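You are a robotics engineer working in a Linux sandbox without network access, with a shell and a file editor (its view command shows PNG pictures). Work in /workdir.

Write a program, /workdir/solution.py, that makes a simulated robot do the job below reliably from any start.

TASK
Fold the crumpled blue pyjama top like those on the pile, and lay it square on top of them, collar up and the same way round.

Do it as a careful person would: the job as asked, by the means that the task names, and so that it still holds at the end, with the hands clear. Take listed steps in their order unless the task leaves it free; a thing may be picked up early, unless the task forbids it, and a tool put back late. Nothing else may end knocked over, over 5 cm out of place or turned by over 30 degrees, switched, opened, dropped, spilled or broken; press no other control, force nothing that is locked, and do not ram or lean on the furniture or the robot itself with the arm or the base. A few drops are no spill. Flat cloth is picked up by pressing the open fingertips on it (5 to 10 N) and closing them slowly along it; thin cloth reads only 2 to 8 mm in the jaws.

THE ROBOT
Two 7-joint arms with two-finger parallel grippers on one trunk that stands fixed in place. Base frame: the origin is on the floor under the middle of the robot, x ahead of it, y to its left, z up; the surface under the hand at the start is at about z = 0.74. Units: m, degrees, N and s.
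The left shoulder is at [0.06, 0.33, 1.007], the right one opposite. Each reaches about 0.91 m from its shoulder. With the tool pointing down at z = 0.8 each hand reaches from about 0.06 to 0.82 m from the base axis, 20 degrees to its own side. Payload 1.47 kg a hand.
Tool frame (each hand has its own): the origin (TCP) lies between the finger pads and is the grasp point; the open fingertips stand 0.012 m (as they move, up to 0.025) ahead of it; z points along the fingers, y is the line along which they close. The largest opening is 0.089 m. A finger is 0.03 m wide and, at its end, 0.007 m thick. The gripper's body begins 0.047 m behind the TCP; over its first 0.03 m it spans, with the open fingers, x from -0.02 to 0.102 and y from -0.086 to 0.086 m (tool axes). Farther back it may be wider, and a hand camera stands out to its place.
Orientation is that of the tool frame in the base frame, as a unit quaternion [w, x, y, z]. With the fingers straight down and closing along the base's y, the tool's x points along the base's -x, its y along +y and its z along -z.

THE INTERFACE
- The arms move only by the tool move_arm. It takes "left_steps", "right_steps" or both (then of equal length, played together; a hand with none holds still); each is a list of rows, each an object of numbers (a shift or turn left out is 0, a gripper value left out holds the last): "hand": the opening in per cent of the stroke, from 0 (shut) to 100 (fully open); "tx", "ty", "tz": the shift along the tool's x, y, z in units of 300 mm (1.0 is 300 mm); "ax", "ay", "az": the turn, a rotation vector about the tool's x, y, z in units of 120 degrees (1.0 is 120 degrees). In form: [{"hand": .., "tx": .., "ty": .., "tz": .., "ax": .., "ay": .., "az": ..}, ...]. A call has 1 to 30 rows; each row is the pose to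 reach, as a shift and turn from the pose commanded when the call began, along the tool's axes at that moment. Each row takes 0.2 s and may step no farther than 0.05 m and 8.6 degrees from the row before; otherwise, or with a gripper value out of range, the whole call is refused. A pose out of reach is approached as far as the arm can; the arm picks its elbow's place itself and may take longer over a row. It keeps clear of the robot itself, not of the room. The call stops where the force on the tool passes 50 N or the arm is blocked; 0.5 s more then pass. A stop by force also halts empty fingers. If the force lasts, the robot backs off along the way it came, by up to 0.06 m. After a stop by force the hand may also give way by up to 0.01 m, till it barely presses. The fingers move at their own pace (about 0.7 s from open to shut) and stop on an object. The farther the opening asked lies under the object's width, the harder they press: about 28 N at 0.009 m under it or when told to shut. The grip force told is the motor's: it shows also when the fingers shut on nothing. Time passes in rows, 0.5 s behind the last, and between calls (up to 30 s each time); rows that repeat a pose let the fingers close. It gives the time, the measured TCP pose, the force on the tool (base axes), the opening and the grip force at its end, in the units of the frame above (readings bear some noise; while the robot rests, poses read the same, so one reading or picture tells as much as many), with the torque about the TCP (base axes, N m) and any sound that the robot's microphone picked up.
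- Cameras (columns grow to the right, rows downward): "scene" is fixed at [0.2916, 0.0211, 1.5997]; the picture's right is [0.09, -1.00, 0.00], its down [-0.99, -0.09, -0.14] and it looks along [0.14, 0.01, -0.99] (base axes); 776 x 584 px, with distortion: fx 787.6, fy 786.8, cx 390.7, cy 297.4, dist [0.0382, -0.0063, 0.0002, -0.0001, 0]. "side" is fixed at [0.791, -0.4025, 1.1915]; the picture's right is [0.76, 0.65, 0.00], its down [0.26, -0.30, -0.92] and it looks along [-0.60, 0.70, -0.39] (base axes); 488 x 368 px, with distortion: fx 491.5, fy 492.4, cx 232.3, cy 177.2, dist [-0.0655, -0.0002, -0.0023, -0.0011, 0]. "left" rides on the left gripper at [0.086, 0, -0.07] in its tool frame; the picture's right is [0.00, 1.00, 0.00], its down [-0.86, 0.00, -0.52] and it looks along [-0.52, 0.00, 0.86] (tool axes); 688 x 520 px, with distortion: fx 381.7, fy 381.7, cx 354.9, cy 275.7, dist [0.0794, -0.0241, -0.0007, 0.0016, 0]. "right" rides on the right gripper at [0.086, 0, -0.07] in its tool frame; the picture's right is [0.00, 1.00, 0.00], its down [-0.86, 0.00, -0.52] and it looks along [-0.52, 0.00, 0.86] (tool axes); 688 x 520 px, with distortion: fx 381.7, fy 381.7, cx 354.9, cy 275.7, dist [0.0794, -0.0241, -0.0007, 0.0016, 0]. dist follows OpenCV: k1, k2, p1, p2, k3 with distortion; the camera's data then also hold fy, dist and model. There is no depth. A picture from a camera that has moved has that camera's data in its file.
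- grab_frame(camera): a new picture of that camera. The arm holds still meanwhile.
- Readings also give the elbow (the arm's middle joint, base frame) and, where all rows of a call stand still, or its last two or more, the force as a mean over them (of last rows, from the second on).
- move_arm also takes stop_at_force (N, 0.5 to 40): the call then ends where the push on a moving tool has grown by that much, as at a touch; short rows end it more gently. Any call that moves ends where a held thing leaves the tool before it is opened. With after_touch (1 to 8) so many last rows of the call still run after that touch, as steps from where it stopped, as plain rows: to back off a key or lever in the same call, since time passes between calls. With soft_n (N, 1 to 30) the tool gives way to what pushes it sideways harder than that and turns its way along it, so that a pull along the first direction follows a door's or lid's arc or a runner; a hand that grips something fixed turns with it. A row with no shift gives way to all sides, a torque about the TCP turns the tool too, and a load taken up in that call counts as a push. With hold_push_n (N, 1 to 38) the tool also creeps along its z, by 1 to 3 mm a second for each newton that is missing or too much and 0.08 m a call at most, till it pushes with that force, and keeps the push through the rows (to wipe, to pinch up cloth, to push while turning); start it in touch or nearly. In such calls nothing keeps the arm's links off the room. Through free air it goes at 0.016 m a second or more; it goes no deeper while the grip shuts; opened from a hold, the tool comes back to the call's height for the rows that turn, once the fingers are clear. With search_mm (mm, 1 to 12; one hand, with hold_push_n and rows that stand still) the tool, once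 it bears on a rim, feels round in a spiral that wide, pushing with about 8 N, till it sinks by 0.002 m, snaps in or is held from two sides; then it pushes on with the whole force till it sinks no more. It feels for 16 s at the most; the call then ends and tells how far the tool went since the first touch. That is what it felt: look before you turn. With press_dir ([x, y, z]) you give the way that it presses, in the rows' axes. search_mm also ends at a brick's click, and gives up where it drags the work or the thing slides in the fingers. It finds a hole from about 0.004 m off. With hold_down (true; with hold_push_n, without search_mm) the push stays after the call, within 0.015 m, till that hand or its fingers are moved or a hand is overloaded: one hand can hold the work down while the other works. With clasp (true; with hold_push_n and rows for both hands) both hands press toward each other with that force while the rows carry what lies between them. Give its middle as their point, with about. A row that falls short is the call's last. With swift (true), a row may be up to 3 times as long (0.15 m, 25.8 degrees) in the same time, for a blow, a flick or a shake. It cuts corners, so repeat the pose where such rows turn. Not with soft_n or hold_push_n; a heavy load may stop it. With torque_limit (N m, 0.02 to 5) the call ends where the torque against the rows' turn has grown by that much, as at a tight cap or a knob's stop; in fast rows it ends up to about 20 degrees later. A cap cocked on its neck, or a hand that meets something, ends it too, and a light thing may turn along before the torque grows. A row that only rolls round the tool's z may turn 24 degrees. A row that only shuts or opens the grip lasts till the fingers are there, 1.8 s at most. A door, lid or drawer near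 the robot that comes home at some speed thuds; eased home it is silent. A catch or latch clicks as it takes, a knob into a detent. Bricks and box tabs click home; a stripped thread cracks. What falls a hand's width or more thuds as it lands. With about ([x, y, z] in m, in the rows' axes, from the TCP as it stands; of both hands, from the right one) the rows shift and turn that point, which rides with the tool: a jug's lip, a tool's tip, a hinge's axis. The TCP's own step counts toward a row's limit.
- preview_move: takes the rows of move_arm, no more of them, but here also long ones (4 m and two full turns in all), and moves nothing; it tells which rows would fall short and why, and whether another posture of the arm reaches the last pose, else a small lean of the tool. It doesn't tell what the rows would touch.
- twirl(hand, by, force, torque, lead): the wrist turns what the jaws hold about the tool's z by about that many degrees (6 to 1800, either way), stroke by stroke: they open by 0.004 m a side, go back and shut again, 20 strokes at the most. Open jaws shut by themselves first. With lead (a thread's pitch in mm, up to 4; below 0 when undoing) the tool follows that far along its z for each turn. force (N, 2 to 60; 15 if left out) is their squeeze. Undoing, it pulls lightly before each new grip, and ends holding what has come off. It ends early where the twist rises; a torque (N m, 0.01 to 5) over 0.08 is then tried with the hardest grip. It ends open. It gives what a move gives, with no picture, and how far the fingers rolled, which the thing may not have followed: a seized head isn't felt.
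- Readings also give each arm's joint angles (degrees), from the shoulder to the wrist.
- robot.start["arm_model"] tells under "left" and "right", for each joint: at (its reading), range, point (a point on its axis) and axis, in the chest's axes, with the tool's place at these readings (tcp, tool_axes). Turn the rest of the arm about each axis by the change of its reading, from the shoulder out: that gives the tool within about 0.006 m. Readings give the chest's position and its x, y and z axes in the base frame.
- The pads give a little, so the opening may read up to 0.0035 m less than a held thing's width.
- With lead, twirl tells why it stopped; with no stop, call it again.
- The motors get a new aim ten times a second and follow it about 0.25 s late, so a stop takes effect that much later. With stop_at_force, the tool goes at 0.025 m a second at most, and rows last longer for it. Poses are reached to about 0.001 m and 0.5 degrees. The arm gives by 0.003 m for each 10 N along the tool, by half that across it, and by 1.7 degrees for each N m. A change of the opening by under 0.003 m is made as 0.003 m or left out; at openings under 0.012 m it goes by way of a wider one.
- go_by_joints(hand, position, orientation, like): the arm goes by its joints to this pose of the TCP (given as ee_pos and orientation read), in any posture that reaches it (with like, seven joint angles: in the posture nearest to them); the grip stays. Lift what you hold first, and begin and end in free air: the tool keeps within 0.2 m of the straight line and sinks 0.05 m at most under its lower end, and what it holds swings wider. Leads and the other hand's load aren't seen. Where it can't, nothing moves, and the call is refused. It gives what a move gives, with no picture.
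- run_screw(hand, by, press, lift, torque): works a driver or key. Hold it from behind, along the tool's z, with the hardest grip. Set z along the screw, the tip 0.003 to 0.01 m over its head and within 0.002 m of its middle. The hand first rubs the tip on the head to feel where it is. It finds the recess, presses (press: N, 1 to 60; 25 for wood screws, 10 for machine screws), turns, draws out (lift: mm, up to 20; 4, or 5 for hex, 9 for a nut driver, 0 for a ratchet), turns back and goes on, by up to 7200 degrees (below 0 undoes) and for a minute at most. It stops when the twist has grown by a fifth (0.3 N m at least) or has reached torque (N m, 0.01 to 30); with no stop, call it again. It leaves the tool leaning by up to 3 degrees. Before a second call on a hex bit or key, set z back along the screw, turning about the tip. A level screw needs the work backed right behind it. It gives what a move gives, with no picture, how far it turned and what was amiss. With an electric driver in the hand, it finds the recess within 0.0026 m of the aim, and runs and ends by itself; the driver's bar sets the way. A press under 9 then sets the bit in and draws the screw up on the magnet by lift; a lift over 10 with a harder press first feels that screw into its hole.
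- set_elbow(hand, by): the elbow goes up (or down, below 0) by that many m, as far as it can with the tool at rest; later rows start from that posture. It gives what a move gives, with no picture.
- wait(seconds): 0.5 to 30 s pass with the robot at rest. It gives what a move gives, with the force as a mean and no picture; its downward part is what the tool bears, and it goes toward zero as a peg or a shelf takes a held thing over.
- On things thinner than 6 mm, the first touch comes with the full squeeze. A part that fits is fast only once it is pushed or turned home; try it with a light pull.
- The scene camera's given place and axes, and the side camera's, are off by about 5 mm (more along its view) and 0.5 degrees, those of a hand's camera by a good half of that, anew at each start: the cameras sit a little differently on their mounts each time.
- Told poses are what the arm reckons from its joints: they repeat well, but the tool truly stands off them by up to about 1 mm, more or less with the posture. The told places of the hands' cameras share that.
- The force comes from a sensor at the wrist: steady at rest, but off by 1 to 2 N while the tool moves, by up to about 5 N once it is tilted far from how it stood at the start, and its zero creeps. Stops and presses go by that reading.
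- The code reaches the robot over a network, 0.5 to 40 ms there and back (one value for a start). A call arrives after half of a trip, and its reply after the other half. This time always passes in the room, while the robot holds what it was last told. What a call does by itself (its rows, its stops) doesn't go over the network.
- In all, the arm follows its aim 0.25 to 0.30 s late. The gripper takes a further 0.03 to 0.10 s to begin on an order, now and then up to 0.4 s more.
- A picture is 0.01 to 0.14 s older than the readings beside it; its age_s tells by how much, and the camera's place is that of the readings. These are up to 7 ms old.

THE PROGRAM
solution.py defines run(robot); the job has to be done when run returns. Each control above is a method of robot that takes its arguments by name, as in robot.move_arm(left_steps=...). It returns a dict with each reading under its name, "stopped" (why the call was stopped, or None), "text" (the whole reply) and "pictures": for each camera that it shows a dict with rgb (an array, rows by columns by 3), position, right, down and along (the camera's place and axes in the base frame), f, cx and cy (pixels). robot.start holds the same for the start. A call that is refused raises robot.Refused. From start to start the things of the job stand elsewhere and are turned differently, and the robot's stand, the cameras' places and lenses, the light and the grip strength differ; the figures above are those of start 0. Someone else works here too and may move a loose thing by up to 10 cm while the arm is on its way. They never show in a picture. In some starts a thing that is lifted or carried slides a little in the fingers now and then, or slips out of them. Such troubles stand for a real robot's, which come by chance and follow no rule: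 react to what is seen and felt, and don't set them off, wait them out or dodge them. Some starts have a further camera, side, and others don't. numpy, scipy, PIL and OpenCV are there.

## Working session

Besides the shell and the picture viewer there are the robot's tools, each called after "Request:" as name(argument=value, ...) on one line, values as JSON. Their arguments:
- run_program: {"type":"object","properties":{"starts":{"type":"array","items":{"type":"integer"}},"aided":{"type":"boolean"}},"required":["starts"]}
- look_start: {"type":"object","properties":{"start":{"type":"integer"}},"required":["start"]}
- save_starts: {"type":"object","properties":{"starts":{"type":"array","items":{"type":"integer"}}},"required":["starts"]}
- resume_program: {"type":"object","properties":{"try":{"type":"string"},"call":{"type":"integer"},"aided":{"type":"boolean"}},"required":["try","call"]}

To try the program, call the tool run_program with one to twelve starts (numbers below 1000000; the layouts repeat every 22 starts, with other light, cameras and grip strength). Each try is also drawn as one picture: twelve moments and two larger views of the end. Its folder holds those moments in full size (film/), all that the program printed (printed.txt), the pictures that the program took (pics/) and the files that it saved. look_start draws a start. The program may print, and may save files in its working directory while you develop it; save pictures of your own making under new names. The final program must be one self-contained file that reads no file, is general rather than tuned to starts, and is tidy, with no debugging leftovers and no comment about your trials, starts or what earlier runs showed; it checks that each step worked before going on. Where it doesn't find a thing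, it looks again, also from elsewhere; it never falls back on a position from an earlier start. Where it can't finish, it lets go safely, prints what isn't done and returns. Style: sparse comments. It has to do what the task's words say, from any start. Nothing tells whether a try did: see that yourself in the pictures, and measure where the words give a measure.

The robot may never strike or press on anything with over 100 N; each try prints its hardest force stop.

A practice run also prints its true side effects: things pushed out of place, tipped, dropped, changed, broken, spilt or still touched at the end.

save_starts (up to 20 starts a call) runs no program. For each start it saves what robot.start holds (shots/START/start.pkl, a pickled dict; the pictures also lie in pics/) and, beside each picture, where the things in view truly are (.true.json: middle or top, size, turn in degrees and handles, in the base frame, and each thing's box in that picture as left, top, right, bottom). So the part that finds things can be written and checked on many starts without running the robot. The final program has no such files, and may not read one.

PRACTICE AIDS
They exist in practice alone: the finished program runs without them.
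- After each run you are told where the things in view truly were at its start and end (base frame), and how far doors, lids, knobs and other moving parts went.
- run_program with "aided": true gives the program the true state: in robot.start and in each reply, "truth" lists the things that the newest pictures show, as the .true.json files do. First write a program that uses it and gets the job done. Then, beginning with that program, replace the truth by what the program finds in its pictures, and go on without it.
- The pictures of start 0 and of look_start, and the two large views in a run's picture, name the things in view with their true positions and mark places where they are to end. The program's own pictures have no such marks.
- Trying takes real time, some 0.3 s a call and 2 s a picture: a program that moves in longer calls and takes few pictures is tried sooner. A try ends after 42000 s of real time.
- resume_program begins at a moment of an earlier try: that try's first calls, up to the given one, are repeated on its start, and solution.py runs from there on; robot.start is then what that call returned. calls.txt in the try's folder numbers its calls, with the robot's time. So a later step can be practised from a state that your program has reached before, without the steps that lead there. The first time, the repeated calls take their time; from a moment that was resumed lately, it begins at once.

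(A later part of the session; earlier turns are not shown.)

```bash
cd /workdir; cat src/g_spread.py src/h_fold.py
```

```text
# ---------------------------------------------------------------- spreading

NEARLY_FLAT = 0.112
HEM, CUFFS = (('hem', 1), ('hem', -1)), (('cuff', 1), ('cuff', -1))
SIDES = {side: (('hem', side), ('cuff', side)) for side in (1, -1)}
# For each pair of corners that the top can hang from: the way up, the chance that it then comes to lie flat,
# and how far its corners are spoilt after that.
Hold = collections.namedtuple('Hold', 'upward flat spoils')
HOLDS = {SIDES[1]: Hold(way(-7), 0.85, dict.fromkeys(SIDES[1], 0.4)),
         SIDES[-1]: Hold(way(187), 0.85, dict.fromkeys(SIDES[-1], 0.4)),
         HEM: Hold(way(-90), 0.6, dict.fromkeys(HEM + CUFFS, 0.4)),
         CUFFS: Hold(way(90), 0.0, dict.fromkeys(CUFFS, 2.5))}
HELD_AT = {'hem': np.array([0.132, -0.184]), 'cuff': np.array([0.207, 0.108])}
STEP_COST, TURNING_COST, FLAW_COST = 12, 5, {'hem': 14, 'cuff': 10}
STRIP = np.array([[0.23, 0], [0.03, 0.08], [-0.23, 0.05], [-0.23, -0.05], [0.03, -0.08]])
PULLS = (0.0, 0.06, 0.12, 0.18)
TIP_INSET, EDGE_INSET = 0.022, 0.013
NECK_RIM = FINE_RIM[(abs(FINE_RIM[:, 0]) < 0.1) & (FINE_RIM[:, 1] > 0)]
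HEM_RIM = FINE_RIM[(abs(FINE_RIM[:, 0]) < 0.07) & (FINE_RIM[:, 1] < 0)]


def spot_inside(blob, tip, inward, closing=None, inset=TIP_INSET, **more):
    """A spot just inside a tip of the cloth, and on the table."""
    depths = np.arange(inset, 0.1, 0.003)
    points = tip + depths[:, None] * inward
    good = (points[:, 0] > blob.brink + 0.02) & (sample(blob.distance, points) < -0.008)
    return Spot(points[np.argmax(good)], inward, inward if closing is None else closing, **more)


def pulling(distance):
    return 15 * distance + (distance > 0)


def carrying(arms, bench, left, right):
    """A rough cost of taking the folded top at these points and turning it to the pile's way."""
    twist = wrap(heading(across(bench.pile.axis)) - heading(left - right))
    far = excess((left + right)[..., 0] / 2 - 0.45, 0.09)
    return arms.pair_strain(left, right) + twisting(twist) * (1 + 2 * far) + excess(abs(twist) - 92, 6)


def opposite(names):
    return tuple((kind, -side) for kind, side in names)


def turned_over(names):
    """The hold by which the same corners are known once the top lies on its other face."""
    return opposite(names) if opposite(names) in HOLDS else names


def held_points(names):
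    return np.array([HELD_AT[kind] * [side, 1] for kind, side in names])


def hang_from(held, upward):
    return Hang(held, folded(PATTERN, upward, (held @ upward).max() + 0.04), upward)


class Outlook:
    """For each placement of the spread top: what the rest of the job is likely to cost."""

    def __init__(self, arms, bench, hands):
        self.arms, self.bench = arms, bench
        self.place = place = Placements(bench)
        self.folding = self.folding_strain(place)
        lays, picks, lines, holds = {}, {}, {}, {}
        for names, hold in HOLDS.items():
            costs = hands.lay_costs(hang_from(held_points(names), hold.upward), place)
            points, hanging = self.corner_picks(place, names)
            for order in (1, -1):
                pair = names[::order]
                holds[pair], lays[pair] = names, costs[HANDS[::order]]
                picks[pair] = arms.pair_strain(*points[::order]) + hanging
                lines[pair] = TURNS + heading(np.subtract(*held_points(pair)))
        self.onward = {state: np.full(len(place.turn), 80.0) for state in itertools.product(HOLDS, (0, 1))}
        for _ in range(4):
            best = {(pair, down): (lays[pair] + self.rest(names, down, HOLDS[names].flat)).reshape(-1, len(TURNS)).min(0)
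                    for pair, names in holds.items() for down in (0, 1)}
            steps = {}
            for pair, down in best:
                cost = np.min([(best[laid, face] + twisting(lines[laid] - lines[pair][:, None])).min(1)
                               for laid, face in ((pair, down), (opposite(pair), 1 - down))], 0)
                steps[pair, down] = STEP_COST + picks[pair] + np.resize(cost, len(place.turn))
            self.onward = {(names, down): np.min(
                [steps[pair, down] + sum(FLAW_COST[n[0]] * HOLDS[names].spoils.get(n, 0) for n in pair) for pair in holds], 0)
                for names, down in self.onward}

    def rest(self, names, down, flat):
        """The cost after a hold, given the chances that the top then lies face down and flat."""
        face_up, face_down = self.onward[names, 0], self.onward[names, 1]
        return (1 - down) * face_up + down * (flat * np.minimum(self.folding, face_down) + (1 - flat) * face_down)

    def two_hands(self, picks, goals=None):
        """The strain of two hands pinching at a pair of points and going on to another, whichever hand takes which."""
        def strain(order):
            onward = 0 if goals is None else self.arms.pair_strain(*goals[::order], self.bench.height)
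            return self.arms.pair_strain(*picks[::order]) + 0.5 * onward
        return np.minimum(strain(1), strain(-1))

    def one_hand(self, picks, goals):
        return np.minimum(*(self.arms.strain(h, picks) + 0.5 * self.arms.strain(h, goals, self.bench.height)
                            for h in HANDS))

    def nearness(self, shape):
        reach = np.minimum(*(self.arms.strain(h, self.place(shape)) for h in HANDS)).clip(0, 6).max(0)
        return reach + excess(length(self.place.centre - self.bench.workplace), 0.08)

    def corner_picks(self, place, names):
        """Where the corners of a flat top are pinched, and a cost for what of them hangs over the brink."""
        points = place(held_points(names) * 1.05)
        hanging = np.maximum(self.bench.edge + 0.025 - points[..., 0], 0)
        points[..., 0] += hanging
        return points, sum(excess(part, 0.008 if kind == 'hem' else 0.025) for part, (kind, _) in zip(hanging, names))

    def folding_strain(self, place):
        def pair(half, along):
            return place([[half, along], [-half, along]])
        cost = np.min([self.two_hands(pair(0.064, -0.195), pair(0.064, 0.15 - pull)) + pulling(pull)
                       + self.bench.crease_strain(pair(0.09, -0.02 - pull))
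                       + np.minimum(carrying(self.arms, self.bench, *pair(0.068, -pull)),
                                    TURNING_COST + self.two_hands(pair(0.068, -pull)).clip(0, 20))
                       + 50 * (pair(0.064, -0.16 - pull)[..., 0].min(0) < 0.23) for pull in PULLS], 0)
        cost += self.bench.pile_strain(place([[0.07, -0.195], [0, -0.195], [-0.07, -0.195]]))
        for side, names in SIDES.items():
            (picks, hanging), goals = self.corner_picks(place, names), place([[side * 0.03, -0.19], [-side * 0.02, 0.11]])
            cost += hanging + np.minimum(self.two_hands(picks, goals), 8 + self.one_hand(picks, goals).sum(0))
        return cost + excess(self.bench.edge + 0.02 - pair(0.14, 0.175)[..., 0], 0.01).max(0)


def roughness(fit):
    """The cost of folding the top as it lies; tucked sleeves and a turned-up hem end inside the bundle."""
    hem, cuffs = (fit.missing([CORNERS[n][0] for n in names]) for names in (HEM, CUFFS))
    return (excess(hem - 0.02, 0.008).sum() + excess(cuffs - 0.025, 0.011).sum() + excess(fit.error - 0.6, 0.08)
            + excess(fit.missing(HEM_RIM).max() - 0.012, 0.007) + excess(fit.missing(NECK_RIM).max() - 0.008, 0.0015))


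class Spreader:
    """Works on the top till it lies flat, face down and within reach."""

    def __init__(self, arms, bench, hands):
        self.arms, self.bench, self.hands = arms, bench, hands
        self.moves, self.misses = [], 0
        self.chance = np.random.default_rng(0)

    def corner_spot(self, fit, name, upward):
        """The spot at a corner, the point of the pattern that is then held, and how far the corner is spoilt."""
        corner, inward = CORNERS[name]
        creased = abs(fit.crease_distance(corner)) < 0.04
        tucked = name[0] == 'cuff' and not creased and fit.missing(corner)[0] > 0.025
        if tucked:
            inward = np.array([-0.8 * name[1], -0.6])
        guess = fit.place(corner)
        way_in = unit(fit.place(corner + 0.03 * inward) - guess)
        tip = fit.blob.corner(guess, way_in, 0.08 if tucked else 0.045)
        if creased:
            spot = spot_inside(fit.blob, tip, fit.blob.inward(tip))
            return spot, corner + 0.04 * inward, 2
        if name[0] == 'hem':
            spot = spot_inside(fit.blob, tip, way_in, unit(guess - fit.place(corner - 0.02 * upward)), care=0.6)
        else:
            spot = spot_inside(fit.blob, tip, way_in)
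        held = fit.own(spot.point + 0.012 * way_in)
        if fit.crease_distance(corner) > 0:
            held = mirrored(held, fit.normal, fit.offset)
        short = length(spot.point - guess) - TIP_INSET
        return spot, held, np.clip((short - 0.012) / 0.03, 0.4 * self.hands.just_held(spot.point), 1)

    def plan_hold(self, outlook, fit, names):
        """Hang the top from two of its corners and lay it out."""
        inside = [CORNERS[n][0] + 0.02 * CORNERS[n][1] for n in names]
        if any(fit.doubled(p) and abs(fit.crease_distance(p)) > 0.04 for p in inside):
            return None
        hold, front = HOLDS[names], fit.front_chance()
        spots, held, flaws = zip(*(self.corner_spot(fit, n, hold.upward) for n in names))
        hang, flat = hang_from(np.array(held), hold.upward), hold.flat * (1 - 0.45 * max(flaws))
        plan = self.hands.plan_lay(spots, outlook.place, [(hang, outlook.rest(names, 1 - front, flat)),
                                                          (hang.flipped(), outlook.rest(turned_over(names), front, flat))])
        spoilt = sum(FLAW_COST[kind] * flaw for (kind, _), flaw in zip(names, flaws))
        return plan and plan._replace(cost=STEP_COST + plan.cost + spoilt + 4 * self.moves[-4:].count(names))

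    def plan_pair(self, outlook, blob, tips):
        """Hang the cloth from two tips of which nothing more is known."""
        spots = [spot_inside(blob, tip, blob.inward(tip), thickness=0.007) for tip in tips]
        half, depth = (0.23, 0.33) if length(tips[0] - tips[1]) > 0.36 else (0.21, 0.43)
        shape = np.array([[half, 0], [0.15, -depth], [-0.15, -depth], [-half, 0]]) + [0, 0.11]
        later = outlook.nearness(shape) + 0.5 * outlook.rest(CUFFS, 0.5, 0)
        return self.hands.plan_lay(spots, outlook.place, [(Hang(shape[[0, 3]], shape, way(90)), later)])

    def plan_strip(self, outlook, blob, tip):
        """Hang the cloth from one tip and draw it out long."""
        later = outlook.two_hands(outlook.place([[0.23, 0], [-0.19, 0]])) + 0.5 * outlook.nearness(STRIP)
        spot = spot_inside(blob, tip, blob.inward(tip), thickness=0.007)
        return self.hands.plan_lay([spot], outlook.place, [(Hang(STRIP[:1], STRIP, way(0)), later)])

    def untangle(self, outlook, blob):
        """For a top whose lie isn't understood: draw it out from a fresh tip, then hang it from both ends."""
        ends, before = blob.ends(), self.moves[-1] if self.moves else None
        if length(ends[1] - ends[0]) > {'strip': 0.3, 'ends': np.inf, None: np.inf}.get(before, 0.4):
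            plan = self.plan_pair(outlook, blob, ends)
            if plan:
                return 'ends', plan
        tips = [tip for tip, _, _ in blob.tips()] + list(ends)
        doubt = min(0.02 * len(self.moves), 0.4)
        tips.sort(key=lambda tip: 0.1 * self.hands.just_held(tip)
                  - length(tip - blob.centre) * self.chance.uniform(1 - doubt, 1))
        for tip in tips + list(blob.outline[::20]):
            plan = self.plan_strip(outlook, blob, tip)
            if plan:
                return 'strip', plan
        raise GiveUp('no part of the top is within reach')

    def next_move(self, blob, foldable):
        """The kind of step that is due, with its plan or, for folding, the fit."""
        outlook, fit, folding = Outlook(self.arms, self.bench, self.hands), Fit.flat(blob), np.inf
        if blob.area < NEARLY_FLAT or fit.error > 1.4 or fit.worst > 0.09:
            fit = Fit.creased(blob)
            if fit.error > 0.7 or fit.worst > 0.06 or not fit.agrees():
                return self.untangle(outlook, blob)
        elif blob.motif is None and foldable(fit):
            folding = roughness(fit) + outlook.folding_strain(lambda points: fit.place(points)[:, None])[0] - 6 * self.misses
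            self.misses += 1
        plans = [(names, plan) for names in HOLDS if (plan := self.plan_hold(outlook, fit, names))]
        if folding < min([90] + [plan.cost for _, plan in plans]):
            return 'fold', fit
        return min(plans, key=lambda pair: pair[1].cost) if plans else self.untangle(outlook, blob)

    def spread(self, foldable):
        self.misses = 0
        while True:
            kind, plan = self.next_move(self.bench.look(), foldable)
            self.moves.append(kind)
            if kind == 'fold':
                return plan
            self.hands.attempt(self.hands.lay, plan)


# ---------------------------------------------------------------- folding

SIDE_BULGE, END_BULGE = 0.009, 0.007
TAPER = np.array([-0.022, 0.005])


class Folder:
    """Folds the flat top: both sides in, then the hem up."""

    def __init__(self, bench, hands):
        self.bench, self.hands = bench, hands

    def flap_spots(self, fit, origin, normal, least):
        """Spots at the cuff and the hem corner of a side, as far as they still lie beyond the crease."""
        blob, lengthwise = fit.blob, way(fit.turn + 90)
        beyond, along = (blob.outline - origin) @ normal, fit.own(blob.outline)[:, 1]
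        spots = []
        sleeve, hem = (beyond > least) & (along > 0), (beyond > least) & (along < -0.08)
        if sleeve.any():
            tip = blob.outline[sleeve][np.argmax((beyond + 0.15 * along)[sleeve])]
            spots.append(spot_inside(blob, tip, unit(-normal - 0.4 * lengthwise), normal, care=0.6))
        if hem.any():
            tip = blob.outline[hem][np.argmax((beyond - 0.7 * along)[hem])]
            spots.append(spot_inside(blob, tip + 0.018 * lengthwise, -normal, inset=EDGE_INSET, care=0.6))
        return spots

    def fold_side(self, fit, side, half_widths, height):
        """Fold one side over, with both hands or corner by corner; the half widths are those at hem and shoulder."""
        for tries in range(5):
            origin, upper = fit.place(np.c_[side * half_widths, [HEM_LINE, COLLAR_LINE]])
            normal = -side * across(unit(upper - origin))
            spots = self.flap_spots(fit, origin, normal, 0.035 if tries else 0.02)
            if not spots:
                return fit
            plans = (self.hands.plan_fold(some, origin + SIDE_BULGE * normal, normal, height)
                     for some in [spots] + [[spot] for spot in spots])
            plan = next((plan for plan in plans if plan and (plan.cost < 7 or len(plan.spots) == 1)), None)
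            if not plan:
                raise Trouble('a side is out of reach')
            self.hands.attempt(self.hands.fold, plan)
            fit = fit.followed(self.bench.look(0.008), origin, normal)
            if fit.error > 0.7:
                raise Trouble('the top has lost its shape')
        raise Trouble('a side does not stay folded')

    def fold_sides(self, fit):
        """Fold both sides in, a little farther at the hem so that the lower half will lie hidden."""
        half_widths = (self.bench.fold_size()[1] + TAPER) / 2
        side = 1 if way(fit.turn)[0] < 0 else -1
        fit = self.fold_side(fit, side, half_widths, 0.012)
        crease, _ = fit.blob.edge(fit.place([0, 0.09]), side * way(fit.turn), 0.16)
        short = np.clip(np.interp(0.09, [HEM_LINE, COLLAR_LINE], half_widths) - abs(fit.own(crease)[0]), -0.016, 0.016)
        fit = self.fold_side(fit, -side, half_widths + 0.5 * short, 0.017)
        return Box(fit.blob, way(fit.turn + 90))

    def plan_half(self, hem, axis, width, crease):
        """Both hands turn the hem up, after drawing the strip hemward if they couldn't reach the collar else."""
        spots = [Spot(hem + EDGE_INSET * axis + aside * across(axis), axis, axis, care=1.0, thickness=0.008)
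                 for aside in (width / 2 - 0.017, 0.017 - width / 2)]
        plans = []
        for pull in PULLS:
            corners = crease - pull * axis + np.outer([0.09, -0.09], across(axis))
            plan = self.hands.plan_fold(spots, crease, -axis, 0.024, pull)
            if plan and sample(self.bench.clear, corners).max() < 0 and corners[:, 0].min() > self.bench.edge + 0.02:
                plans.append(plan._replace(cost=plan.cost + pulling(pull) + self.bench.crease_strain(corners)))
        return min(plans, key=lambda plan: plan.cost, default=None)

    def foldable(self, fit):
        return self.plan_half(fit.place([0, HEM_LINE]), way(fit.turn + 90), self.bench.fold_size()[1] + TAPER[0],
                              fit.place([0, COLLAR_LINE + END_BULGE - self.bench.fold_size()[0]])) is not None

    def check_strip(self, strip):
        sides = [strip.blob.edge(strip.place(0.1), s * across(strip.axis), 0.14)[0] for s in (1, -1)]
        misfit = max(abs(length(sides[0] - sides[1]) + 0.004 - self.bench.fold_size()[1]) / 0.021, strip.spill / 0.024,
                     abs(strip.length - COLLAR_LINE + HEM_LINE) / 0.05, (1 - strip.fill) / 0.13)
        if misfit > self.hands.leeway() and self.hands.can_start_anew():
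            raise Trouble('the sides are not folded to the width of the pile')

    def fold_in_half(self, strip):
        for _ in range(3):
            self.check_strip(strip)
            upper = max(self.bench.fold_size()[0], strip.length / 2 + 0.012) - END_BULGE
            (left, _), (right, _) = (strip.blob.edge(strip.place(0.04 - strip.length / 2), s * across(strip.axis), 0.05)
                                     for s in (1, -1))
            hem = strip.place(-strip.length / 2, strip.own((left + right) / 2)[1])
            plan = self.plan_half(hem, strip.axis, length(left - right), strip.place(strip.length / 2 - upper))
            if not plan:
                raise Trouble('the hem is out of reach')
            self.hands.attempt(self.hands.fold, plan)
            strip = Box(self.bench.look(0.014), strip.axis)
            if strip.length < 0.3:
                return strip
        raise Trouble('the hem does not stay folded')
```

```bash
cd /workdir; cat src/i_stack.py src/j_job.py src/e_eyes.py
```

```text
# ---------------------------------------------------------------- stacking

CREASE_GRIP, SIDE_GRIP, CORNER_INSET = 0.017, 0.03, 0.022
UNROLLING = 0.012
# Ways to lay the folded top down, the best first: how far beside the pile's middle, how far askew the hands
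# come in, and how far the top slides.
Landing = collections.namedtuple('Landing', 'aside skew run')
LANDINGS = [Landing(0, 0, 0.06), Landing(0, 0, 0.03), Landing(0.004, 3, 0.02),
            *(Landing(aside, 0, 0.03) for aside in (0.04, 0.07, 0.1, *np.arange(0.25, 0.45, 0.03)))]


class Stacker:
    """Carries the folded top by both ends of its crease and lays it on the pile, front up."""

    def __init__(self, arms, bench, hands):
        self.arms, self.bench, self.hands = arms, bench, hands
        self.aim = np.zeros(3)

    def on_pile(self, point):
        return self.bench.floor(point, 0.03) > self.bench.height

    def crease_spots(self, bundle):
        """Spots at the ends of the crease, the one to the left of the axis first."""
        inset, roll = (0.012, 0) if self.on_pile(bundle.centre) else (0.006, 24)
        return [Spot(bundle.place(inset - bundle.length / 2, side * (bundle.width / 2 - CORNER_INSET)), bundle.axis,
                     bundle.axis, care=2, thickness=0.012, opening=0.05, roll=roll) for side in (1, -1)]

    def destination(self, bundle, landing):
        """The top's middle, the places of both hands, the way they draw, and their poses where the top hangs."""
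        bench, pile = self.bench, self.bench.pile
        side = np.sign(pile.own(bench.workplace)[1])
        centre, axis = pile.place(*self.aim[:2] + [0, side * landing.aside]), turned(pile.axis, self.aim[2])
        crease = centre + (CREASE_GRIP - (bundle.length + UNROLLING) / 2) * axis
        places = {h: crease + SIDE[h] * (bundle.width / 2 - CORNER_INSET) * across(axis) for h in HANDS}
        drag = -turned(axis, side * landing.skew)
        tops = {h: self.hands.top_pose(h, np.r_[place, 0, heading(axis) + 90 * SIDE[h], 0, 0], drag,
                                       bundle.length - 0.03, bench.floor(centre, 0.03), landing.run)
                for h, place in places.items()}
        return centre, places, drag, tops

    def landings(self, bundle):
        """The nearest landings that both arms reach."""
        def reached(landing):
            return all(self.arms.reaches(h, top)[0] for h, top in self.destination(bundle, landing)[3].items())
        within = list(filter(reached, LANDINGS))
        return [landing for landing in within if landing.aside <= within[0].aside + (0.031 if within[0].aside > 0.01 else 0.01)]

    def plan_carry(self, bundle, face, landings):
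        """The step that lays the top down the pile's way; `face` is 1 if its front is up now, else -1."""
        spots = dict(zip(HANDS[::face], self.crease_spots(bundle)))
        for landing in landings:
            centre, places, drag, tops = self.destination(bundle, landing)
            turn = wrap(heading(places['left'] - places['right']) - heading(spots['left'].point - spots['right'].point))
            for hand, top in tops.items():
                spots[hand].lean = turned(0.7 * (top[4:] @ across(drag)) * across(drag), -turn)
            plan = self.hands.plan_move(spots, places, turn, drag, dict.fromkeys(HANDS, bundle.length - 0.03),
                                        self.bench.floor(centre, 0.03), landing.run)
            if plan:
                return plan._replace(centre=centre)
        return None

    def plan_turn(self, bundle, face, landings):
        """A step that lays the top on the free table so that it can be carried from there."""
        place, half = Placements(self.bench), np.array([bundle.length, bundle.width]) / 2
        held = np.array([[CREASE_GRIP - half[0], side * (half[1] - CORNER_INSET)] for side in (1, -1)])
        hang = Hang(held, half * [[1, 1], [1, -1], [-1, -1], [-1, 1]], way(180))
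        found = []
        for new_face in (1, -1):
            laid = hang if new_face == face else hang.flipped()
            picks = place(laid.held)
            later = (carrying(self.arms, self.bench, *picks[::face]) + self.bench.crease_strain(place(laid.shape[2:]))
                     + (new_face < 0))
            for plan in itertools.islice(self.hands.lay_plans(self.crease_spots(bundle), place, [(laid, later)]), 6):
                onward = self.plan_carry(bundle.moved(plan.centre, -plan.onward), new_face, landings)
                found.append(plan._replace(cost=plan.cost + (onward.cost if onward else 100) + TURNING_COST))
                if onward:
                    break
        return min(found, key=lambda plan: plan.cost, default=None)

    def plan_drag(self, bundle):
        """Where only one arm reaches the pile: its hand takes the top by a side and draws it there."""
        bench, pile = self.bench, self.bench.pile
        side, hand = np.sign(pile.own(bundle.centre)[1]), bench.nearest_hand(pile.centre)
        inward, drag = side * across(bundle.axis), -side * across(pile.axis)
        climbs = not self.on_pile(bundle.centre)
        spot = Spot(bundle.centre + (0.012 - bundle.width / 2) * inward, inward, inward,
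                    care=5, thickness=0.008, opening=0.056, roll=6 * climbs)
        width = bundle.width if climbs else bench.fold_size()[1]
        place, turn = pile.centre + (width / 2 - SIDE_GRIP) * drag, wrap(heading(pile.axis) - heading(bundle.axis))
        for cost, poses in self.arms.grips(self.hands.choices({hand: spot}, {hand: place}, turn)):
            pick = spot.shut(poses[hand])
            end = self.hands.let_go_pose(hand, pick, np.r_[place, bench.pile_height + 0.016], turn, drag, 20)
            lifted = np.r_[pick[:2], bench.pile_height + 0.045 if climbs else end[2], pick[3], end[4:]]
            keys = {hand: [lifted, shifted(end, -0.025 * drag, lifted[2] - end[2])]}
            if self.hands.feasible({hand: pick}, {hand: keys[hand] + [end, shifted(end, z=0.09)]}):
                return Plan(cost, {hand: spot}, poses, keys, {hand: end}, drag, pile.centre)
        return None

    def next_step(self, bundle):
        """The plan that is due, and the way the top's axis will point after it."""
        pile, landings = self.bench.pile, self.landings(bundle)
        if not landings:
            raise GiveUp('the pile is out of reach')
        face, (along, aside) = 1 if bundle.blob.motif is not None else -1, abs(pile.own(bundle.centre))
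        if (landings[0].aside > 0.01 and face > 0 and along < 0.03 and aside < landings[-1].aside + 0.04
                and bundle.axis @ pile.axis > 0.97 and (plan := self.plan_drag(bundle))):
            return plan, pile.axis
        plans = [self.plan_carry(bundle, face, landings)]
        if not plans[0] or plans[0].cost > 2 * TURNING_COST:
            plans.append(self.plan_turn(bundle, face, landings))
        if not any(plans):
            raise Trouble('the folded top is out of reach')
        plan = min(filter(None, plans), key=lambda plan: plan.cost)
        return plan, -plan.onward

    def shape_fault(self, bundle):
        """How far the bundle is from a neat one of the pile's size; the limit is 1."""
        return max(abs([bundle.length, bundle.width] - self.bench.fold_size()).max() / 0.021,
                   bundle.spill / 0.012, (1 - bundle.fill) / 0.13)

    def place_fault(self, top):
        """How far the top is from lying square on the pile, front up and collar to collar; the limit is 1."""
        if top.blob.motif is None:
            return np.inf
        pile, half = self.bench.pile, self.bench.fold_size() / 2
        motif = top.own(top.blob.motif) - [top.length / 2 - COLLAR_LINE + MOTIF[1], 0]
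        return max((abs(pile.own(top.blob.outline)) - half).max() / 0.012,
                   (half - abs(pile.own(top.corners()))).max() / 0.018,
                   abs(wrap(heading(top.axis) - heading(pile.axis))) / 6, abs(motif).max() / 0.028)

    def stack(self, bundle):
        bench, hands, self.aim = self.bench, self.hands, np.zeros(3)
        bench.measure_pile(bench.pile.centre)
        for tries in range(7):
            if self.shape_fault(bundle) > 1.8 and hands.can_start_anew():
                break
            plan, axis = self.next_step(bundle)
            laid = hands.attempt(hands.carry, plan)
            bundle = bench.look_closely(axis if laid else bundle.axis)
            if laid and length(plan.centre - bench.pile.centre) < 0.03:
                if max(self.shape_fault(bundle), self.place_fault(bundle)) < max(hands.leeway(), 1 + 0.05 * tries):
                    return
                off = np.r_[bench.pile.own(bundle.centre), wrap(heading(bundle.axis) - heading(bench.pile.axis))]
                self.aim -= 0.5 * np.clip(off, [-0.02, -0.015, -6], [0.02, 0.015, 6])
        raise Trouble('the top does not lie neatly on the pile')


# ---------------------------------------------------------------- the job

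class Job:
    def __init__(self, robot):
        self.arms = Arms(robot)
        self.bench = Bench(robot, self.arms)
        self.hands = Hands(self.arms, self.bench)
        self.spreader = Spreader(self.arms, self.bench, self.hands)
        self.folder = Folder(self.bench, self.hands)
        self.stacker = Stacker(self.arms, self.bench, self.hands)

    def run(self):
        surveyed = False
        for _ in range(8):
            try:
                if not surveyed:
                    self.bench.survey()
                    surveyed = True
                flat = self.spreader.spread(self.folder.foldable)
                return self.stacker.stack(self.folder.fold_in_half(self.folder.fold_sides(flat)))
            except Trouble as trouble:
                reason = trouble
                self.hands.set_down()
            if not self.hands.can_start_anew():
                break
        raise GiveUp(reason)


def run(robot):
    job = Job(robot)
    try:
        job.run()
    except (GiveUp, Trouble, robot.Refused) as reason:
        job.hands.set_down()
        print('The top is not folded and stacked:', reason)

# ---------------------------------------------------------------- looking and feeling

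SIZE_MARGIN = np.array([0.012, 0.008])


class Bench:
    """What is known of the table and the pile."""

    def __init__(self, robot, arms):
        self.robot, self.arms = robot, arms
        self.height = TABLE_HEIGHT
        self.pile_height = TABLE_HEIGHT + 0.04
        self.edge = 0.0
        self.sides = (-1.0, 1.0)
        self.pile = self.pile_mask = self.middle = self.workplace = self.surface = None
        self.roomy = self.clear = self.off_pile = None

    def viewpoint(self, hand, target, aside, height=0.6):
        """The pose from which the hand's camera sees the target above the fingers."""
        shoulder = self.arms.shoulder[hand]
        y = np.clip(target[1] + aside, shoulder[1] - 0.4, shoulder[1] + 0.4)
        x = np.clip(target[0] - height / 5, 0.43, 0.56 + (0.6 - height) / 2)
        pose = np.array([x, y, self.height + height, 0, 19 + math.degrees(math.atan2(target[0] - x, height)), 0])
        pose[:3] -= tool_axes(pose)[0] @ HAND_CAMERA
        return pose

    def shoot(self, poses):
        for hand, pose in poses.items():
            if self.arms.elbow_astray(hand) or abs(self.arms.state[hand + '_joint angles'][6]) > 165:
                self.arms.unwind(hand, self.arms.parked(hand))
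        self.arms.travel({hand: [pose] for hand, pose in poses.items()}, STROKE)
        return [self.robot.grab_frame(camera=hand)['pictures'][hand] for hand in poses]

    def overview(self, target, spread=0.135):
        poses = {h: self.viewpoint(h, target, SIDE[h] * spread) for h in HANDS}
        return self.shoot(poses)

    def silhouette(self, pictures, measure, z):
        """The largest patch of a colour, and a place at its rim that no picture shows."""
        view = Map(pictures, z)
        mask = solid((view.layer(measure) > 0.5) & (MAP_X > self.edge)[:, None])
        if mask.sum() * CELL ** 2 < 0.008:
            return view, None, None
        hidden = np.argwhere(grown(mask, 0.006) & ~view.seen)
        return view, Blob(mask, self.edge), from_cells(hidden[len(hidden) // 2][::-1]) if len(hidden) else None

    def find(self, pictures, measure, z, name):
        """Look from further places till the patch is seen whole."""
        pictures = list(pictures)
        sweep = [(x, y) for y in (0.0, -0.45, 0.45) for x in (0.4, 0.75)]
        for tries in range(len(sweep) + 3):
            view, blob, hidden = self.silhouette(pictures, measure, z)
            if blob and (hidden is None or tries >= 3 + 6 - len(sweep)):
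                return view, blob
            if not blob and not sweep:
                break
            pictures += self.overview(hidden if blob else sweep.pop(0))
        raise GiveUp(f'the {name} was not found')

    def survey(self):
        y = np.mean([self.arms.pose(h)[1] for h in HANDS])
        for hand in HANDS:
            self.arms.unwind(hand, self.viewpoint(hand, (0.72, y), SIDE[hand] * 0.2))
        pictures = self.overview((0.72, y), 0.2) + self.overview((0.32, y), 0.2)
        view, heap = self.find(pictures, blueness, self.height + 0.01, 'blue top')
        view, green = self.find(view.pictures, greenness, self.pile_height, 'pile')
        view = Map(view.pictures, self.height)
        known = grown(heap.mask, 0.035) | grown(green.mask, 0.045)
        even = grown(grown(view.layer(plain) > 0.5, 0.002), -0.002)
        patches = ndimage.label(grown(even & ~known, -0.01))[0]
        touching = np.bincount(patches[grown(known, 0.02)])
        touching[0] = 0
        table = grown(np.isin(patches, np.flatnonzero(touching > 0.2 * touching.max())), 0.01)
        columns = table[:, table.any(0) & ~grown(known, 0.01).any(0)]
        self.edge = np.median(MAP_X[columns.argmax(0)]) - 0.005
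        self.surface = grown(grown(table | known | (MAP_X < self.edge + 0.02)[:, None], 0.014), -0.014)
        self.roomy = signed_distance(self.surface)
        self.sides = MAP_Y[table.any(0)][[0, -1]]
        for hand, side in zip(HANDS, self.sides[::-1]):
            self.arms.elbow_room[hand] = max(ELBOW_ROOM, SIDE[hand] * (side - self.arms.shoulder[hand][1]))
        self.note_pile(green.mask)
        self.middle = heap.centre
        self.feel_table(heap)
        self.feel_pile(green.centre)

    def note_pile(self, mask):
        self.pile_mask, self.off_pile = mask, signed_distance(mask)
        self.clear = signed_distance(self.surface & ~grown(mask, 0.02))
        line = np.c_[np.full(len(MAP_Y), max(self.edge + 0.2, 0.5)), MAP_Y]
        cramped = excess(sample(self.clear, line) + 0.22, 0.05) + self.off_table_sides(line)
        self.workplace = line[np.argmin(cramped + (MAP_Y / 0.3) ** 2)]

    def off_table_sides(self, points):
        """A cost of having a raised hand near the table's ends, beyond which nothing is known."""
        return excess(np.maximum(self.sides[0] - points[..., 1], points[..., 1] - self.sides[1]) + 0.3, 0.06)

    def crease_strain(self, corners):
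        """A cost of having the folded top's crease between these corners, where a finger has to get under it."""
        return (excess(sample(self.clear, corners) + 0.045, 0.012) + excess(self.edge + 0.04 - corners[..., 0], 0.01)).max(0)

    def pile_strain(self, points):
        """A cost of pinching right beside the pile."""
        return excess(0.045 - sample(self.off_pile, points), 0.012).max(0)

    def floor(self, point, doubt=0.0):
        """The height of the surface under a point; within `doubt` of the pile it is the pile's."""
        return self.pile_height if sample(self.off_pile, point[None])[0] < doubt else self.height

    def nearest_hand(self, point):
        return min(HANDS, key=lambda h: length(point - self.arms.shoulder[h][:2]))

    def alone(self, hand):
        """Get the other hand out of the way."""
        other, = set(HANDS) - {hand}
        self.arms.travel({other: [self.arms.parked(other)]})

    def touch(self, point, top):
        """The height of the surface at a point, felt from above."""
        hand = self.nearest_hand(point)
        self.alone(hand)
        pose = self.arms.leaned(hand, np.r_[point, top, self.arms.bearing(hand, point), 0, 0])[0]
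        self.arms.travel({hand: [shifted(pose, z=0.08), pose]}, 0.0)
        self.arms.play({hand: [shifted(pose, z=-d) for d in np.arange(0.003, 0.09, 0.003)]}, stop_at_force=2)
        felt, touched = self.arms.pose(hand), self.arms.state['stopped']
        self.arms.move({hand: [shifted(felt, z=0.12)]}, STROKE)
        if not touched:
            raise GiveUp('the surface was not felt')
        return felt[2] - overhang(felt, 0.0)

    def feel_table(self, heap):
        ring = heap.centre + way(np.arange(0, 360, 15)) * (length(heap.outline - heap.centre).max() + 0.05)
        ring = ring[(sample(self.clear, ring) < -0.04) & (ring[:, 0] > self.edge + 0.05)]
        if len(ring):
            spot = min(ring, key=lambda p: self.arms.strain(self.nearest_hand(p), p))
            felt = self.touch(spot, self.height + 0.03)
            if abs(felt - self.height) < 0.015:
                self.height = felt

    def feel_pile(self, near):
        for _ in range(3):
            self.measure_pile(near)
            near = self.pile.centre
            felt = self.touch(near, self.height + 0.085)
            if felt > self.height + 0.015:
                self.pile_height = felt
                return
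        raise GiveUp('the pile was not felt')

    def close_views(self, point, z):
        hand = self.nearest_hand(point)
        self.alone(hand)
        return [self.shoot({hand: self.viewpoint(hand, point, aside, 0.42 + z - self.height)})[0]
                for aside in (0.11, -0.11)]

    def measure_pile(self, near):
        view, green = self.find(self.close_views(near, self.pile_height), greenness, self.pile_height, 'pile')
        self.pile = Box(green, collar_way(green))
        self.note_pile(green.mask)

    def fold_size(self):
        """The length and width to fold to; the pile's rounded edges make it look a little smaller."""
        return np.array([self.pile.length, self.pile.width]) + SIZE_MARGIN

    def blue(self, pictures, z):
        view, blob = self.find(pictures, blueness, z, 'blue top')
        return view, blob.with_motif(np.where(view.seen, view.layer(print_warmth), -1))

    def look(self, thickness=0.006):
        """The blue top's silhouette."""
        target = (np.clip(self.middle[0], self.edge + 0.22, self.edge + 0.3), self.middle[1])
        view, blob = self.blue(self.overview(target), self.height + thickness)
        self.middle = blob.centre
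        green = solid(Map(view.pictures, self.pile_height).layer(greenness) > 0.5)
        if green.sum() > 0.8 * self.pile_mask.sum():
            self.note_pile(green)
        return blob

    def look_closely(self, axis):
        """The folded top's rectangle, on the table or on the pile."""
        z = self.floor(self.middle, 0.03) + 0.012
        view, blob = self.blue(self.close_views(self.middle, z), z)
        if self.floor(blob.centre, 0.03) != self.floor(self.middle, 0.03):
            view, blob = self.blue(view.pictures, self.floor(blob.centre, 0.03) + 0.012)
        self.middle = blob.centre
        green = Map(view.pictures, self.pile_height).layer(greenness) > 0.5
        stray = largest(grown(green & (self.off_pile > 0.012) & (self.off_pile < 0.12), -0.002))
        if stray.sum() * CELL ** 2 > 5e-4 and self.floor(blob.centre, 0.03) > self.height:
            self.note_pile(self.pile_mask | grown(stray, 0.016))
            raise Trouble('the pile has been moved')
        return Box(blob, axis)
```

```bash
cd /workdir; cat src/d_shirt.py; cat dev/debug.py dev/x3.py dev/ids0.py | head -220
```

```text
# ---------------------------------------------------------------- the top's pattern

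HALF_PATTERN = np.array([[0, -0.208], [0.155, -0.208], [0.157, 0.046], [0.196, 0.038], [0.241, 0.113],
                         [0.19, 0.148], [0.14, 0.175], [0.05, 0.215], [0, 0.205]])
PATTERN = np.vstack([HALF_PATTERN, HALF_PATTERN[-2:0:-1] * [-1, 1]])
PATTERN_RIM = resample(PATTERN, 0.025)
FINE_RIM = resample(PATTERN, 0.008)
HEM_LINE, COLLAR_LINE = HALF_PATTERN[:, 1].min(), HALF_PATTERN[:, 1].max()
MOTIF = np.array([0.0, 0.076])
CORNERS = {(name, side): (HALF_PATTERN[corner] * [side, 1], unit(np.multiply(inward, [side, 1])))
           for side in (1, -1) for name, corner, inward in (('hem', 1, (-1, 1)), ('cuff', 4, (-1, -0.15)))}
UNFOLDED = 1.0


def pattern_layer():
    mask = np.zeros((501, 501), np.uint8)
    cv2.fillPoly(mask, [np.int32(np.round((PATTERN / CELL + 250) * 16))], 1, shift=4)
    return signed_distance(mask)


PATTERN_DISTANCE = pattern_layer()


def pattern_distance(points):
    cells = points / CELL + 250
    return ndimage.map_coordinates(PATTERN_DISTANCE, [cells[..., 1], cells[..., 0]], order=1, mode='nearest')


def mirrored(points, normal, offset):
    return points - 2 * (dot(points, normal) - offset)[..., None] * normal


def folded(points, normal, offset):
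    return points - 2 * np.maximum(dot(points, normal) - offset, 0)[..., None] * normal


def loss(errors):
    return np.log1p((errors / 0.008) ** 2).mean(-1)


def best_guess(misfits, guesses):
    """Robust least squares from several guesses at once."""
    steps = np.array([0.002, 0.002, 0.6, 0.6, 0.002])
    for _ in range(20):
        errors = misfits(guesses)
        slopes = np.stack([misfits(guesses + s) - errors for s in np.diag(steps)], -1)
        weighted = (slopes / (1 + (errors[..., None] / 0.008) ** 2)).transpose(0, 2, 1)
        change = np.linalg.solve(weighted @ slopes + 1e-6 * np.eye(5), weighted @ errors[..., None])
        guesses = guesses - change[..., 0] * steps
    errors = misfits(guesses)
    best = np.argmin(loss(errors))
    return guesses[best], errors[best]


def rim_misfits(guesses, blob, rim):
    """For rows of x, y, turn, heading and offset of a crease: how far the rim lies outside the silhouette."""
    rim = guesses[:, None, :2] + turned(folded(rim, way(guesses[:, 3:4]), guesses[:, 4:5]), guesses[:, 2:3])
    hanging = np.maximum(blob.brink + 0.006 - rim[..., 0], 0)
    rim[..., 0] += hanging
    outside = sample(blob.distance, rim)
    free = np.where(guesses[:, 4:5] > UNFOLDED / 2, 0.09, 0.03)
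    return np.where(hanging > 0, np.maximum(outside, 0), outside) + 0.25 * np.maximum(hanging - free, 0)


def misfits(guesses, blob, outline):
    """How far the pattern lies outside the silhouette, and the outline off the pattern's."""
    normal, offset = way(guesses[:, 3:4]), guesses[:, 4:5]
    points = turned(outline - guesses[:, None, :2], -guesses[:, 2:3])
    layers = np.minimum(pattern_distance(points), pattern_distance(mirrored(points, normal, offset)))
    apart = np.maximum(layers, dot(points, normal) - offset)
    return np.c_[np.maximum(rim_misfits(guesses, blob, PATTERN_RIM), 0),
                 np.where(outline[:, 0] < blob.brink + 0.008, np.maximum(apart, 0), apart)]


class Fit:
    """The pattern, flat or folded once, laid over a silhouette."""

    def __init__(self, blob, guess, errors):
        self.blob, self.guess = blob, guess
        self.centre, self.turn, self.normal, self.offset = guess[:2], guess[2], way(guess[3]), guess[4]
        self.error, self.worst = loss(errors), abs(errors).max()

    @classmethod
    def search(cls, blob, guesses):
        outline, guesses = resample(blob.outline, 0.018), np.array(guesses, float)
        guesses = guesses[np.argsort(loss(misfits(guesses, blob, outline[::2])))[:40]]
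        return cls(blob, *best_guess(lambda g: misfits(g, blob, outline), guesses))

    @classmethod
    def flat(cls, blob):
        return cls.search(blob, [[*blob.centre, turn, 0, UNFOLDED] for turn in range(0, 360, 15)])

    @classmethod
    def creased(cls, blob):
        grid = np.stack(np.meshgrid(*[np.arange(-0.25, 0.25, 0.015)] * 2), -1).reshape(-1, 2)
        cloth = grid[pattern_distance(grid) < 0]
        guesses = []
        for crease, offset in itertools.product(range(-90, 270, 15), np.arange(0, 0.2, 0.03)):
            normal = way(crease)
            points = folded(cloth, normal, offset)
            twice = pattern_distance(mirrored(cloth, normal, offset)) < 0
            middle = np.average(points, 0, 1 / (1 + twice))
            guesses += [[*(blob.centre - turned(middle, turn)), turn, crease, offset] for turn in range(0, 360, 15)]
        return cls.search(blob, guesses)

    def followed(self, blob, crease, normal):
        """The flat fit, moved along with the part of the outline that a fold has left as it was."""
        outline = resample(self.blob.outline, 0.008)
        rim = self.own(outline[((outline - crease) @ normal < -0.025) & (outline[:, 0] > blob.brink + 0.008)])
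        return Fit(blob, *best_guess(lambda g: rim_misfits(g, blob, rim), self.guess[None]))

    def place(self, points):
        return self.centre + turned(folded(np.asarray(points, float), self.normal, self.offset), self.turn)

    def own(self, points):
        return turned(points - self.centre, -self.turn)

    def missing(self, points):
        return rim_misfits(self.guess[None], self.blob, np.atleast_2d(points))[0]

    def crease_distance(self, point):
        """How far the point lies in the part that is turned over."""
        return point @ self.normal - self.offset

    def doubled(self, point):
        return pattern_distance(mirrored(point, self.normal, self.offset)[None])[0] < 0.015

    def front_chance(self):
        """The chance that the part which isn't turned over lies front up."""
        shows = 1.0 if self.blob.motif is not None else 0.3 if self.doubled(MOTIF) else 0.0
        return 0.5 - (shows - 0.5) * np.clip(self.crease_distance(MOTIF) / 0.025, -1, 1)

    def agrees(self):
        return self.blob.motif is None or length(self.blob.motif - self.place(MOTIF)) < 0.06


# ================================================================ development only
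import time as _time
import traceback as _traceback
_T0 = _time.time()
_LAST = {'n': 0, 'truth': {}, 'dir': '.'}


def note(*a):
    with open(_LAST['dir'] + '/log.txt', 'a') as f:
        print(*a, file=f)


def r3(v, n=3):
    return np.round(np.asarray(v, float), n).tolist()


class Spy:
    def __init__(self, robot):
        self.r, self.start, self.Refused, self.calls, self.t = robot, robot.start, robot.Refused, 0, 0
        self.keep(robot.start)

    def keep(self, s):
        for t in s.get('truth') or []:
            _LAST['truth'][t['name']] = t

    def __getattr__(self, name):
        def call(**kw):
            try:
                s = getattr(self.r, name)(**kw)
            except self.Refused as e:
                note('   REFUSED', name, e)
                raise
            self.calls += 1
            self.keep(s)
            self.t = s.get('time_s', self.t)
            if name != 'grab_frame':
                hs = [h for h in HANDS if h + '_steps' in kw or kw.get('hand') == h]
                n = len(kw.get(hs[0] + '_steps', []))
                note(f"   #{self.calls} {self.t:.1f}s r{_time.time() - _T0:.0f} {name[:4]}{n}", *(
                    f"{h[0].upper()} {r3(s[h + '_ee_pos'])} F{r3(s[h + '_ft_force'], 1)} g{s[h + '_finger_gap'] * 1000:.1f} q{[int(v) for v in s[h + '_joint angles']]}" for h in hs),
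                    'STOP ' + s['stopped'] if s['stopped'] else '')
                extra = [l[:160] for l in s['text'].split('\n') if l and not l.startswith(('left_', 'right_', 'chest', 'time_s', 'left joints', 'right joints', 'truth', 'stopped', 'stops so far'))]
                if extra:
                    note('      ', extra)
            return s
        return call


def truth_blue():
    return _LAST['truth'].get('blue pyjama top')


def colour(view):
    return np.dstack([view.layer(lambda c: c[..., k].astype(np.float32)) for k in (2, 1, 0)]).astype(np.uint8)


def save_map(im, tag, centre=None):
    _LAST['n'] += 1
    if centre is not None:
        c = int(np.clip(to_cells(centre)[0], 230, im.shape[1] - 230))
        im = im[10:450, c - 230:c + 230]
    cv2.imwrite(f"{_LAST['dir']}/m{_LAST['n']:02d}_{tag}.png", im[::-1, ::-1])


def spy_on(cls, name, after=None, before=None):
    inner = getattr(cls, name)

    def outer(self, *a, **kw):
        if before:
            before(self, *a, **kw)
        out = inner(self, *a, **kw)
        if after:
            after(self, out, *a, **kw)
        return out
    setattr(cls, name, outer)


def _found(self, out, pictures, measure, z, name):
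    view, blob = out
    _LAST['view'], _LAST['blob'] = view, blob
    t = truth_blue()
    note(f'FOUND {name} pics {len(view.pictures)} z {z:.3f} area {blob.area:.4f} centre', r3(blob.centre), 'long', r3(length(np.diff(blob.ends(), axis=0))))
    im = colour(view)
    _LAST['im'] = im.copy()
    if t and name != 'pile':
        note('   truth', {k: v for k, v in t.items() if k not in ('name', 'box')})
    save_map(im, name[:4], blob.centre)
    np.savez_compressed(f"{_LAST['dir']}/m{_LAST['n']:02d}.npz", mask=blob.mask)


def _fitted(self, out, blob, guess, errors):
    note(f'FIT n{len(errors)} motif {blob.motif is not None} err {self.error:.2f} worst {self.worst:.3f} centre', r3(self.centre), f'turn {self.turn:.1f} crease {heading(self.normal):.0f} offset {self.offset:.3f}')
    _LAST['fit'] = self


def _boxed(self, out, blob, axis):
    note(f'BOX centre {r3(self.centre)} axis {heading(self.axis):.1f} w {self.width:.3f} l {self.length:.3f} fill {self.fill:.2f} spill {self.spill:.3f}')


def short(poses):
    return ' '.join(f"{h[0].upper()}({p[0]:.3f},{p[1]:.3f} {p[3]:.0f} {p[4]:.0f},{p[5]:.0f})" for h, p in sorted(poses.items()))


def _planned(self, plan, *a, **kw):
    note('ACT cost', round(float(plan.cost), 1), _LAST.pop('kind', ''), short(plan.poses), '->', short(plan.ends or {h: k[-1] for h, k in plan.keys.items()}), 'top ' + short({h: k[-1] for h, k in plan.keys.items()}) + f' wrench {wrench(plan):.0f}' if plan.ends and len(plan.ends) == 2 and len(plan.keys['left']) == 5 else '', f'on {heading(plan.onward):.0f} keys {len(next(iter(plan.keys.values())))} r{_time.time() - _T0:.0f}')
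    im = _LAST['im'].copy()
    fit = _LAST.pop('fit', None)
    if fit:
        cv2.polylines(im, [np.int32(to_cells(fit.place(resample(PATTERN, 0.004))))], True, (0, 255, 255), 1)
    for h, p in plan.poses.items():
        col = (0, 0, 255) if h == 'left' else (0, 255, 0)
        for s in (1, -1):
            f = p[:2] + s * across(way(p[3])) * plan.spots[h].opening / 2
            cv2.polylines(im, [np.int32(to_cells([f - 0.015 * way(p[3]), f + 0.015 * way(p[3])]))], False, col, 2)
        path = [p] + list(plan.keys[h]) + ([plan.ends[h]] if plan.ends else [])
        cv2.polylines(im, [np.int32(to_cells(np.array(path)[:, :2]))], False, col, 1)
    save_map(im, 'act', _LAST['blob'].centre)


def _surveyed(self, out):
    note('SURVEY edge', r3(self.edge), 'height', r3(self.height, 4), 'pile', r3(self.pile_height, 4), _LAST['truth'].get('folded green pyjama top'))
    save_map(np.uint8(self.clear < 0) * 200, 'clear')


spy_on(Bench, 'find', _found)
spy_on(Bench, 'survey', _surveyed)
spy_on(Fit, '__init__', _fitted)
spy_on(Box, '__init__', _boxed)
spy_on(Hands, 'carry', before=_planned)
spy_on(Hands, 'fold', before=_planned)
spy_on(Spreader, 'untangle', lambda self, out, o, blob: _LAST.pop('fit', None))
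spy_on(Spreader, 'next_move', lambda self, out, *a: _LAST.update(kind=out[0] if isinstance(out[0], str) else '+'.join(k + str(s) for k, s in out[0])))
spy_on(Spreader, 'plan_hold', lambda self, out, o, fit, names: note('   hold', names, 'front', round(float(fit.front_chance()), 2), out and round(float(out.cost), 1), 'flaws', [_LAST.get('flaws', {}).get(n) for n in names]))
spy_on(Folder, 'foldable', lambda self, out, fit: note('READY foldable', out, 'rough', r3(roughness(fit), 1), 'corners', r3(fit.missing([c for c, _ in CORNERS.values()])), 'neck', r3(fit.missing(NECK_RIM).max()), 'hem', r3(fit.missing(HEM_RIM).max())))
spy_on(Hands, 'set_down', before=lambda self: note('SET DOWN', _traceback.format_exc().strip().split('\n')[-1]))
spy_on(Stacker, 'shape_fault', lambda self, out, b: note('   shape fault', r3(out, 2)))
spy_on(Stacker, 'place_fault', lambda self, out, t: note('   place fault', r3(out, 2), 'off', r3(self.bench.pile.own(t.centre)), r3(wrap(heading(t.axis) - heading(self.bench.pile.axis)), 1),
       'out', r3((abs(self.bench.pile.own(t.blob.outline)) - self.bench.fold_size() / 2).max(0)), 'in', r3((self.bench.fold_size() / 2 - abs(self.bench.pile.own(t.corners()))).max(0)),
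       'motif', t.blob.motif is not None and r3(t.own(t.blob.motif) - [t.length / 2 - COLLAR_LINE + MOTIF[1], 0])))
spy_on(Spreader, 'corner_spot', lambda self, out, fit, name, up: _LAST.setdefault('flaws', {}).update({name: round(float(out[2]), 1)}))
_run = run


def run(robot):
    spy = Spy(robot)
    try:
        (experiment if 'experiment' in globals() else _run)(spy)
    except Exception:
        note(_traceback.format_exc())
        print('crash', _traceback.format_exc().strip().split('\n')[-1])
    note('END', spy.t, truth_blue())


CAP = 7500


def _timed(self, *a, **kw):
    if _time.time() - _T0 > CAP:
        raise GiveUp('time')


spy_on(Hands, 'pinch', before=_timed)
spy_on(Hands, 'release', before=lambda self, *a: extra_pictures(self.arms.robot, 'before release'))
spy_on(Hands, 'stretch', after=lambda self, out, ends: extra_pictures(self.arms.robot, 'hang'))
spy_on(Folder, 'fold_sides', before=lambda self, fit: (note('FLAT at call', self.bench.robot.calls), extra_pictures(self.bench.robot, 'flat')))
spy_on(Folder, 'fold_in_half', before=lambda self, strip: (note('STRIP at call', self.bench.robot.calls), extra_pictures(self.bench.robot, 'strip')))
spy_on(Stacker, 'stack', before=lambda self, b: (note('BUNDLE at call', self.bench.robot.calls), extra_pictures(self.bench.robot, 'bundle')),
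       after=lambda self, out, b: note('DONE'))
spy_on(Bench, 'look_closely', after=lambda self, out, a: extra_pictures(self.robot, 'placed'))


def _hung(self):
    if len(self.holding) and self.arms.gap(next(iter(self.holding))) > 0.004 and self.arms.pose(next(iter(self.holding)))[2] > 0.81 and _LAST.get('stacking'):
        extra_pictures(self.arms.robot, 'held')


spy_on(Hands, 'check_hold', after=lambda self, out: _hung(self))
spy_on(Stacker, 'stack', before=lambda self, b: _LAST.update(stacking=True))
spy_on(Spreader, 'spread', before=lambda self, f: _LAST.update(stacking=False))
IDS = {0: [0.4225, 0.1883, 1.0206, 0.4502, -0.109, 1.0499], 1: [0.3961, 0.504, 1.0573, 0.4598, 0.0497, 1.0126], 2: [0.4297, 0.1716, 1.0031, 0.4346, -0.1586, 1.0547], 3: [0.3535, 0.1693, 1.0951, 0.417, -0.2003, 1.0191], 4: [0.4016, 0.2297, 1.0579, 0.4288, -0.1746, 1.0075], 5: [0.4942, 0.3484, 1.0389, 0.5076, -0.0801, 1.0699], 6: [0.4297, 0.1718, 1.0664, 0.437, -0.1528, 1.0504], 7: [0.4995, 0.3356, 1.038, 0.3798, -0.0951, 1.0774], 8: [0.3621, 0.149, 1.1041, 0.3706, -0.1266, 1.0788], 9: [0.4625, 0.0142, 1.03, 0.4624, -0.4758, 1.0638], 10: [0.438, 0.1501, 1.0392, 0.3685, -0.1324, 1.094], 11: [0.4429, 0.4631, 1.021, 0.4627, -0.0112, 1.0071], 12: [0.4277, 0.3156, 1.0277, 0.4626, -0.0128, 0.9974], 13: [0.3691, 0.131, 1.103, 0.427, -0.1787, 1.0052], 14: [0.3783, 0.389, 1.103, 0.4602, -0.0511, 1.0142], 15: [0.4508, 0.1059, 1.0497, 0.4154, -0.2039, 1.0259], 16: [0.4418, 0.1381, 0.9988, 0.4192, -0.1964, 1.0529], 17: [0.4517, 0.2055, 1.0487, 0.4349, -0.1598, 1.0611], 18: [0.4552, 0.2459, 1.0891, 0.4293, -0.1734, 1.0213], 19: [0.4985, 0.3385, 1.0231, 0.3862, -0.0641, 1.0611], 20: [0.4627, -0.0057, 1.0746, 0.4799, -0.4234, 1.0826], 21: [0.5158, -0.0253, 0.9968, 0.3598, -0.4128, 1.0915]}


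def start_id(s):
    v = np.array(list(s['left_ee_pos']) + list(s['right_ee_pos']))
    return min(IDS, key=lambda i: np.linalg.norm(v - IDS[i]))


def extra_pictures(robot, tag=''):
    for cam in ('scene', 'side'):
        if cam in robot.start['pictures'] and type(robot.r).__name__ != 'Mock':
            robot.grab_frame(camera=cam)
    note('PICS', tag, robot.calls)
```

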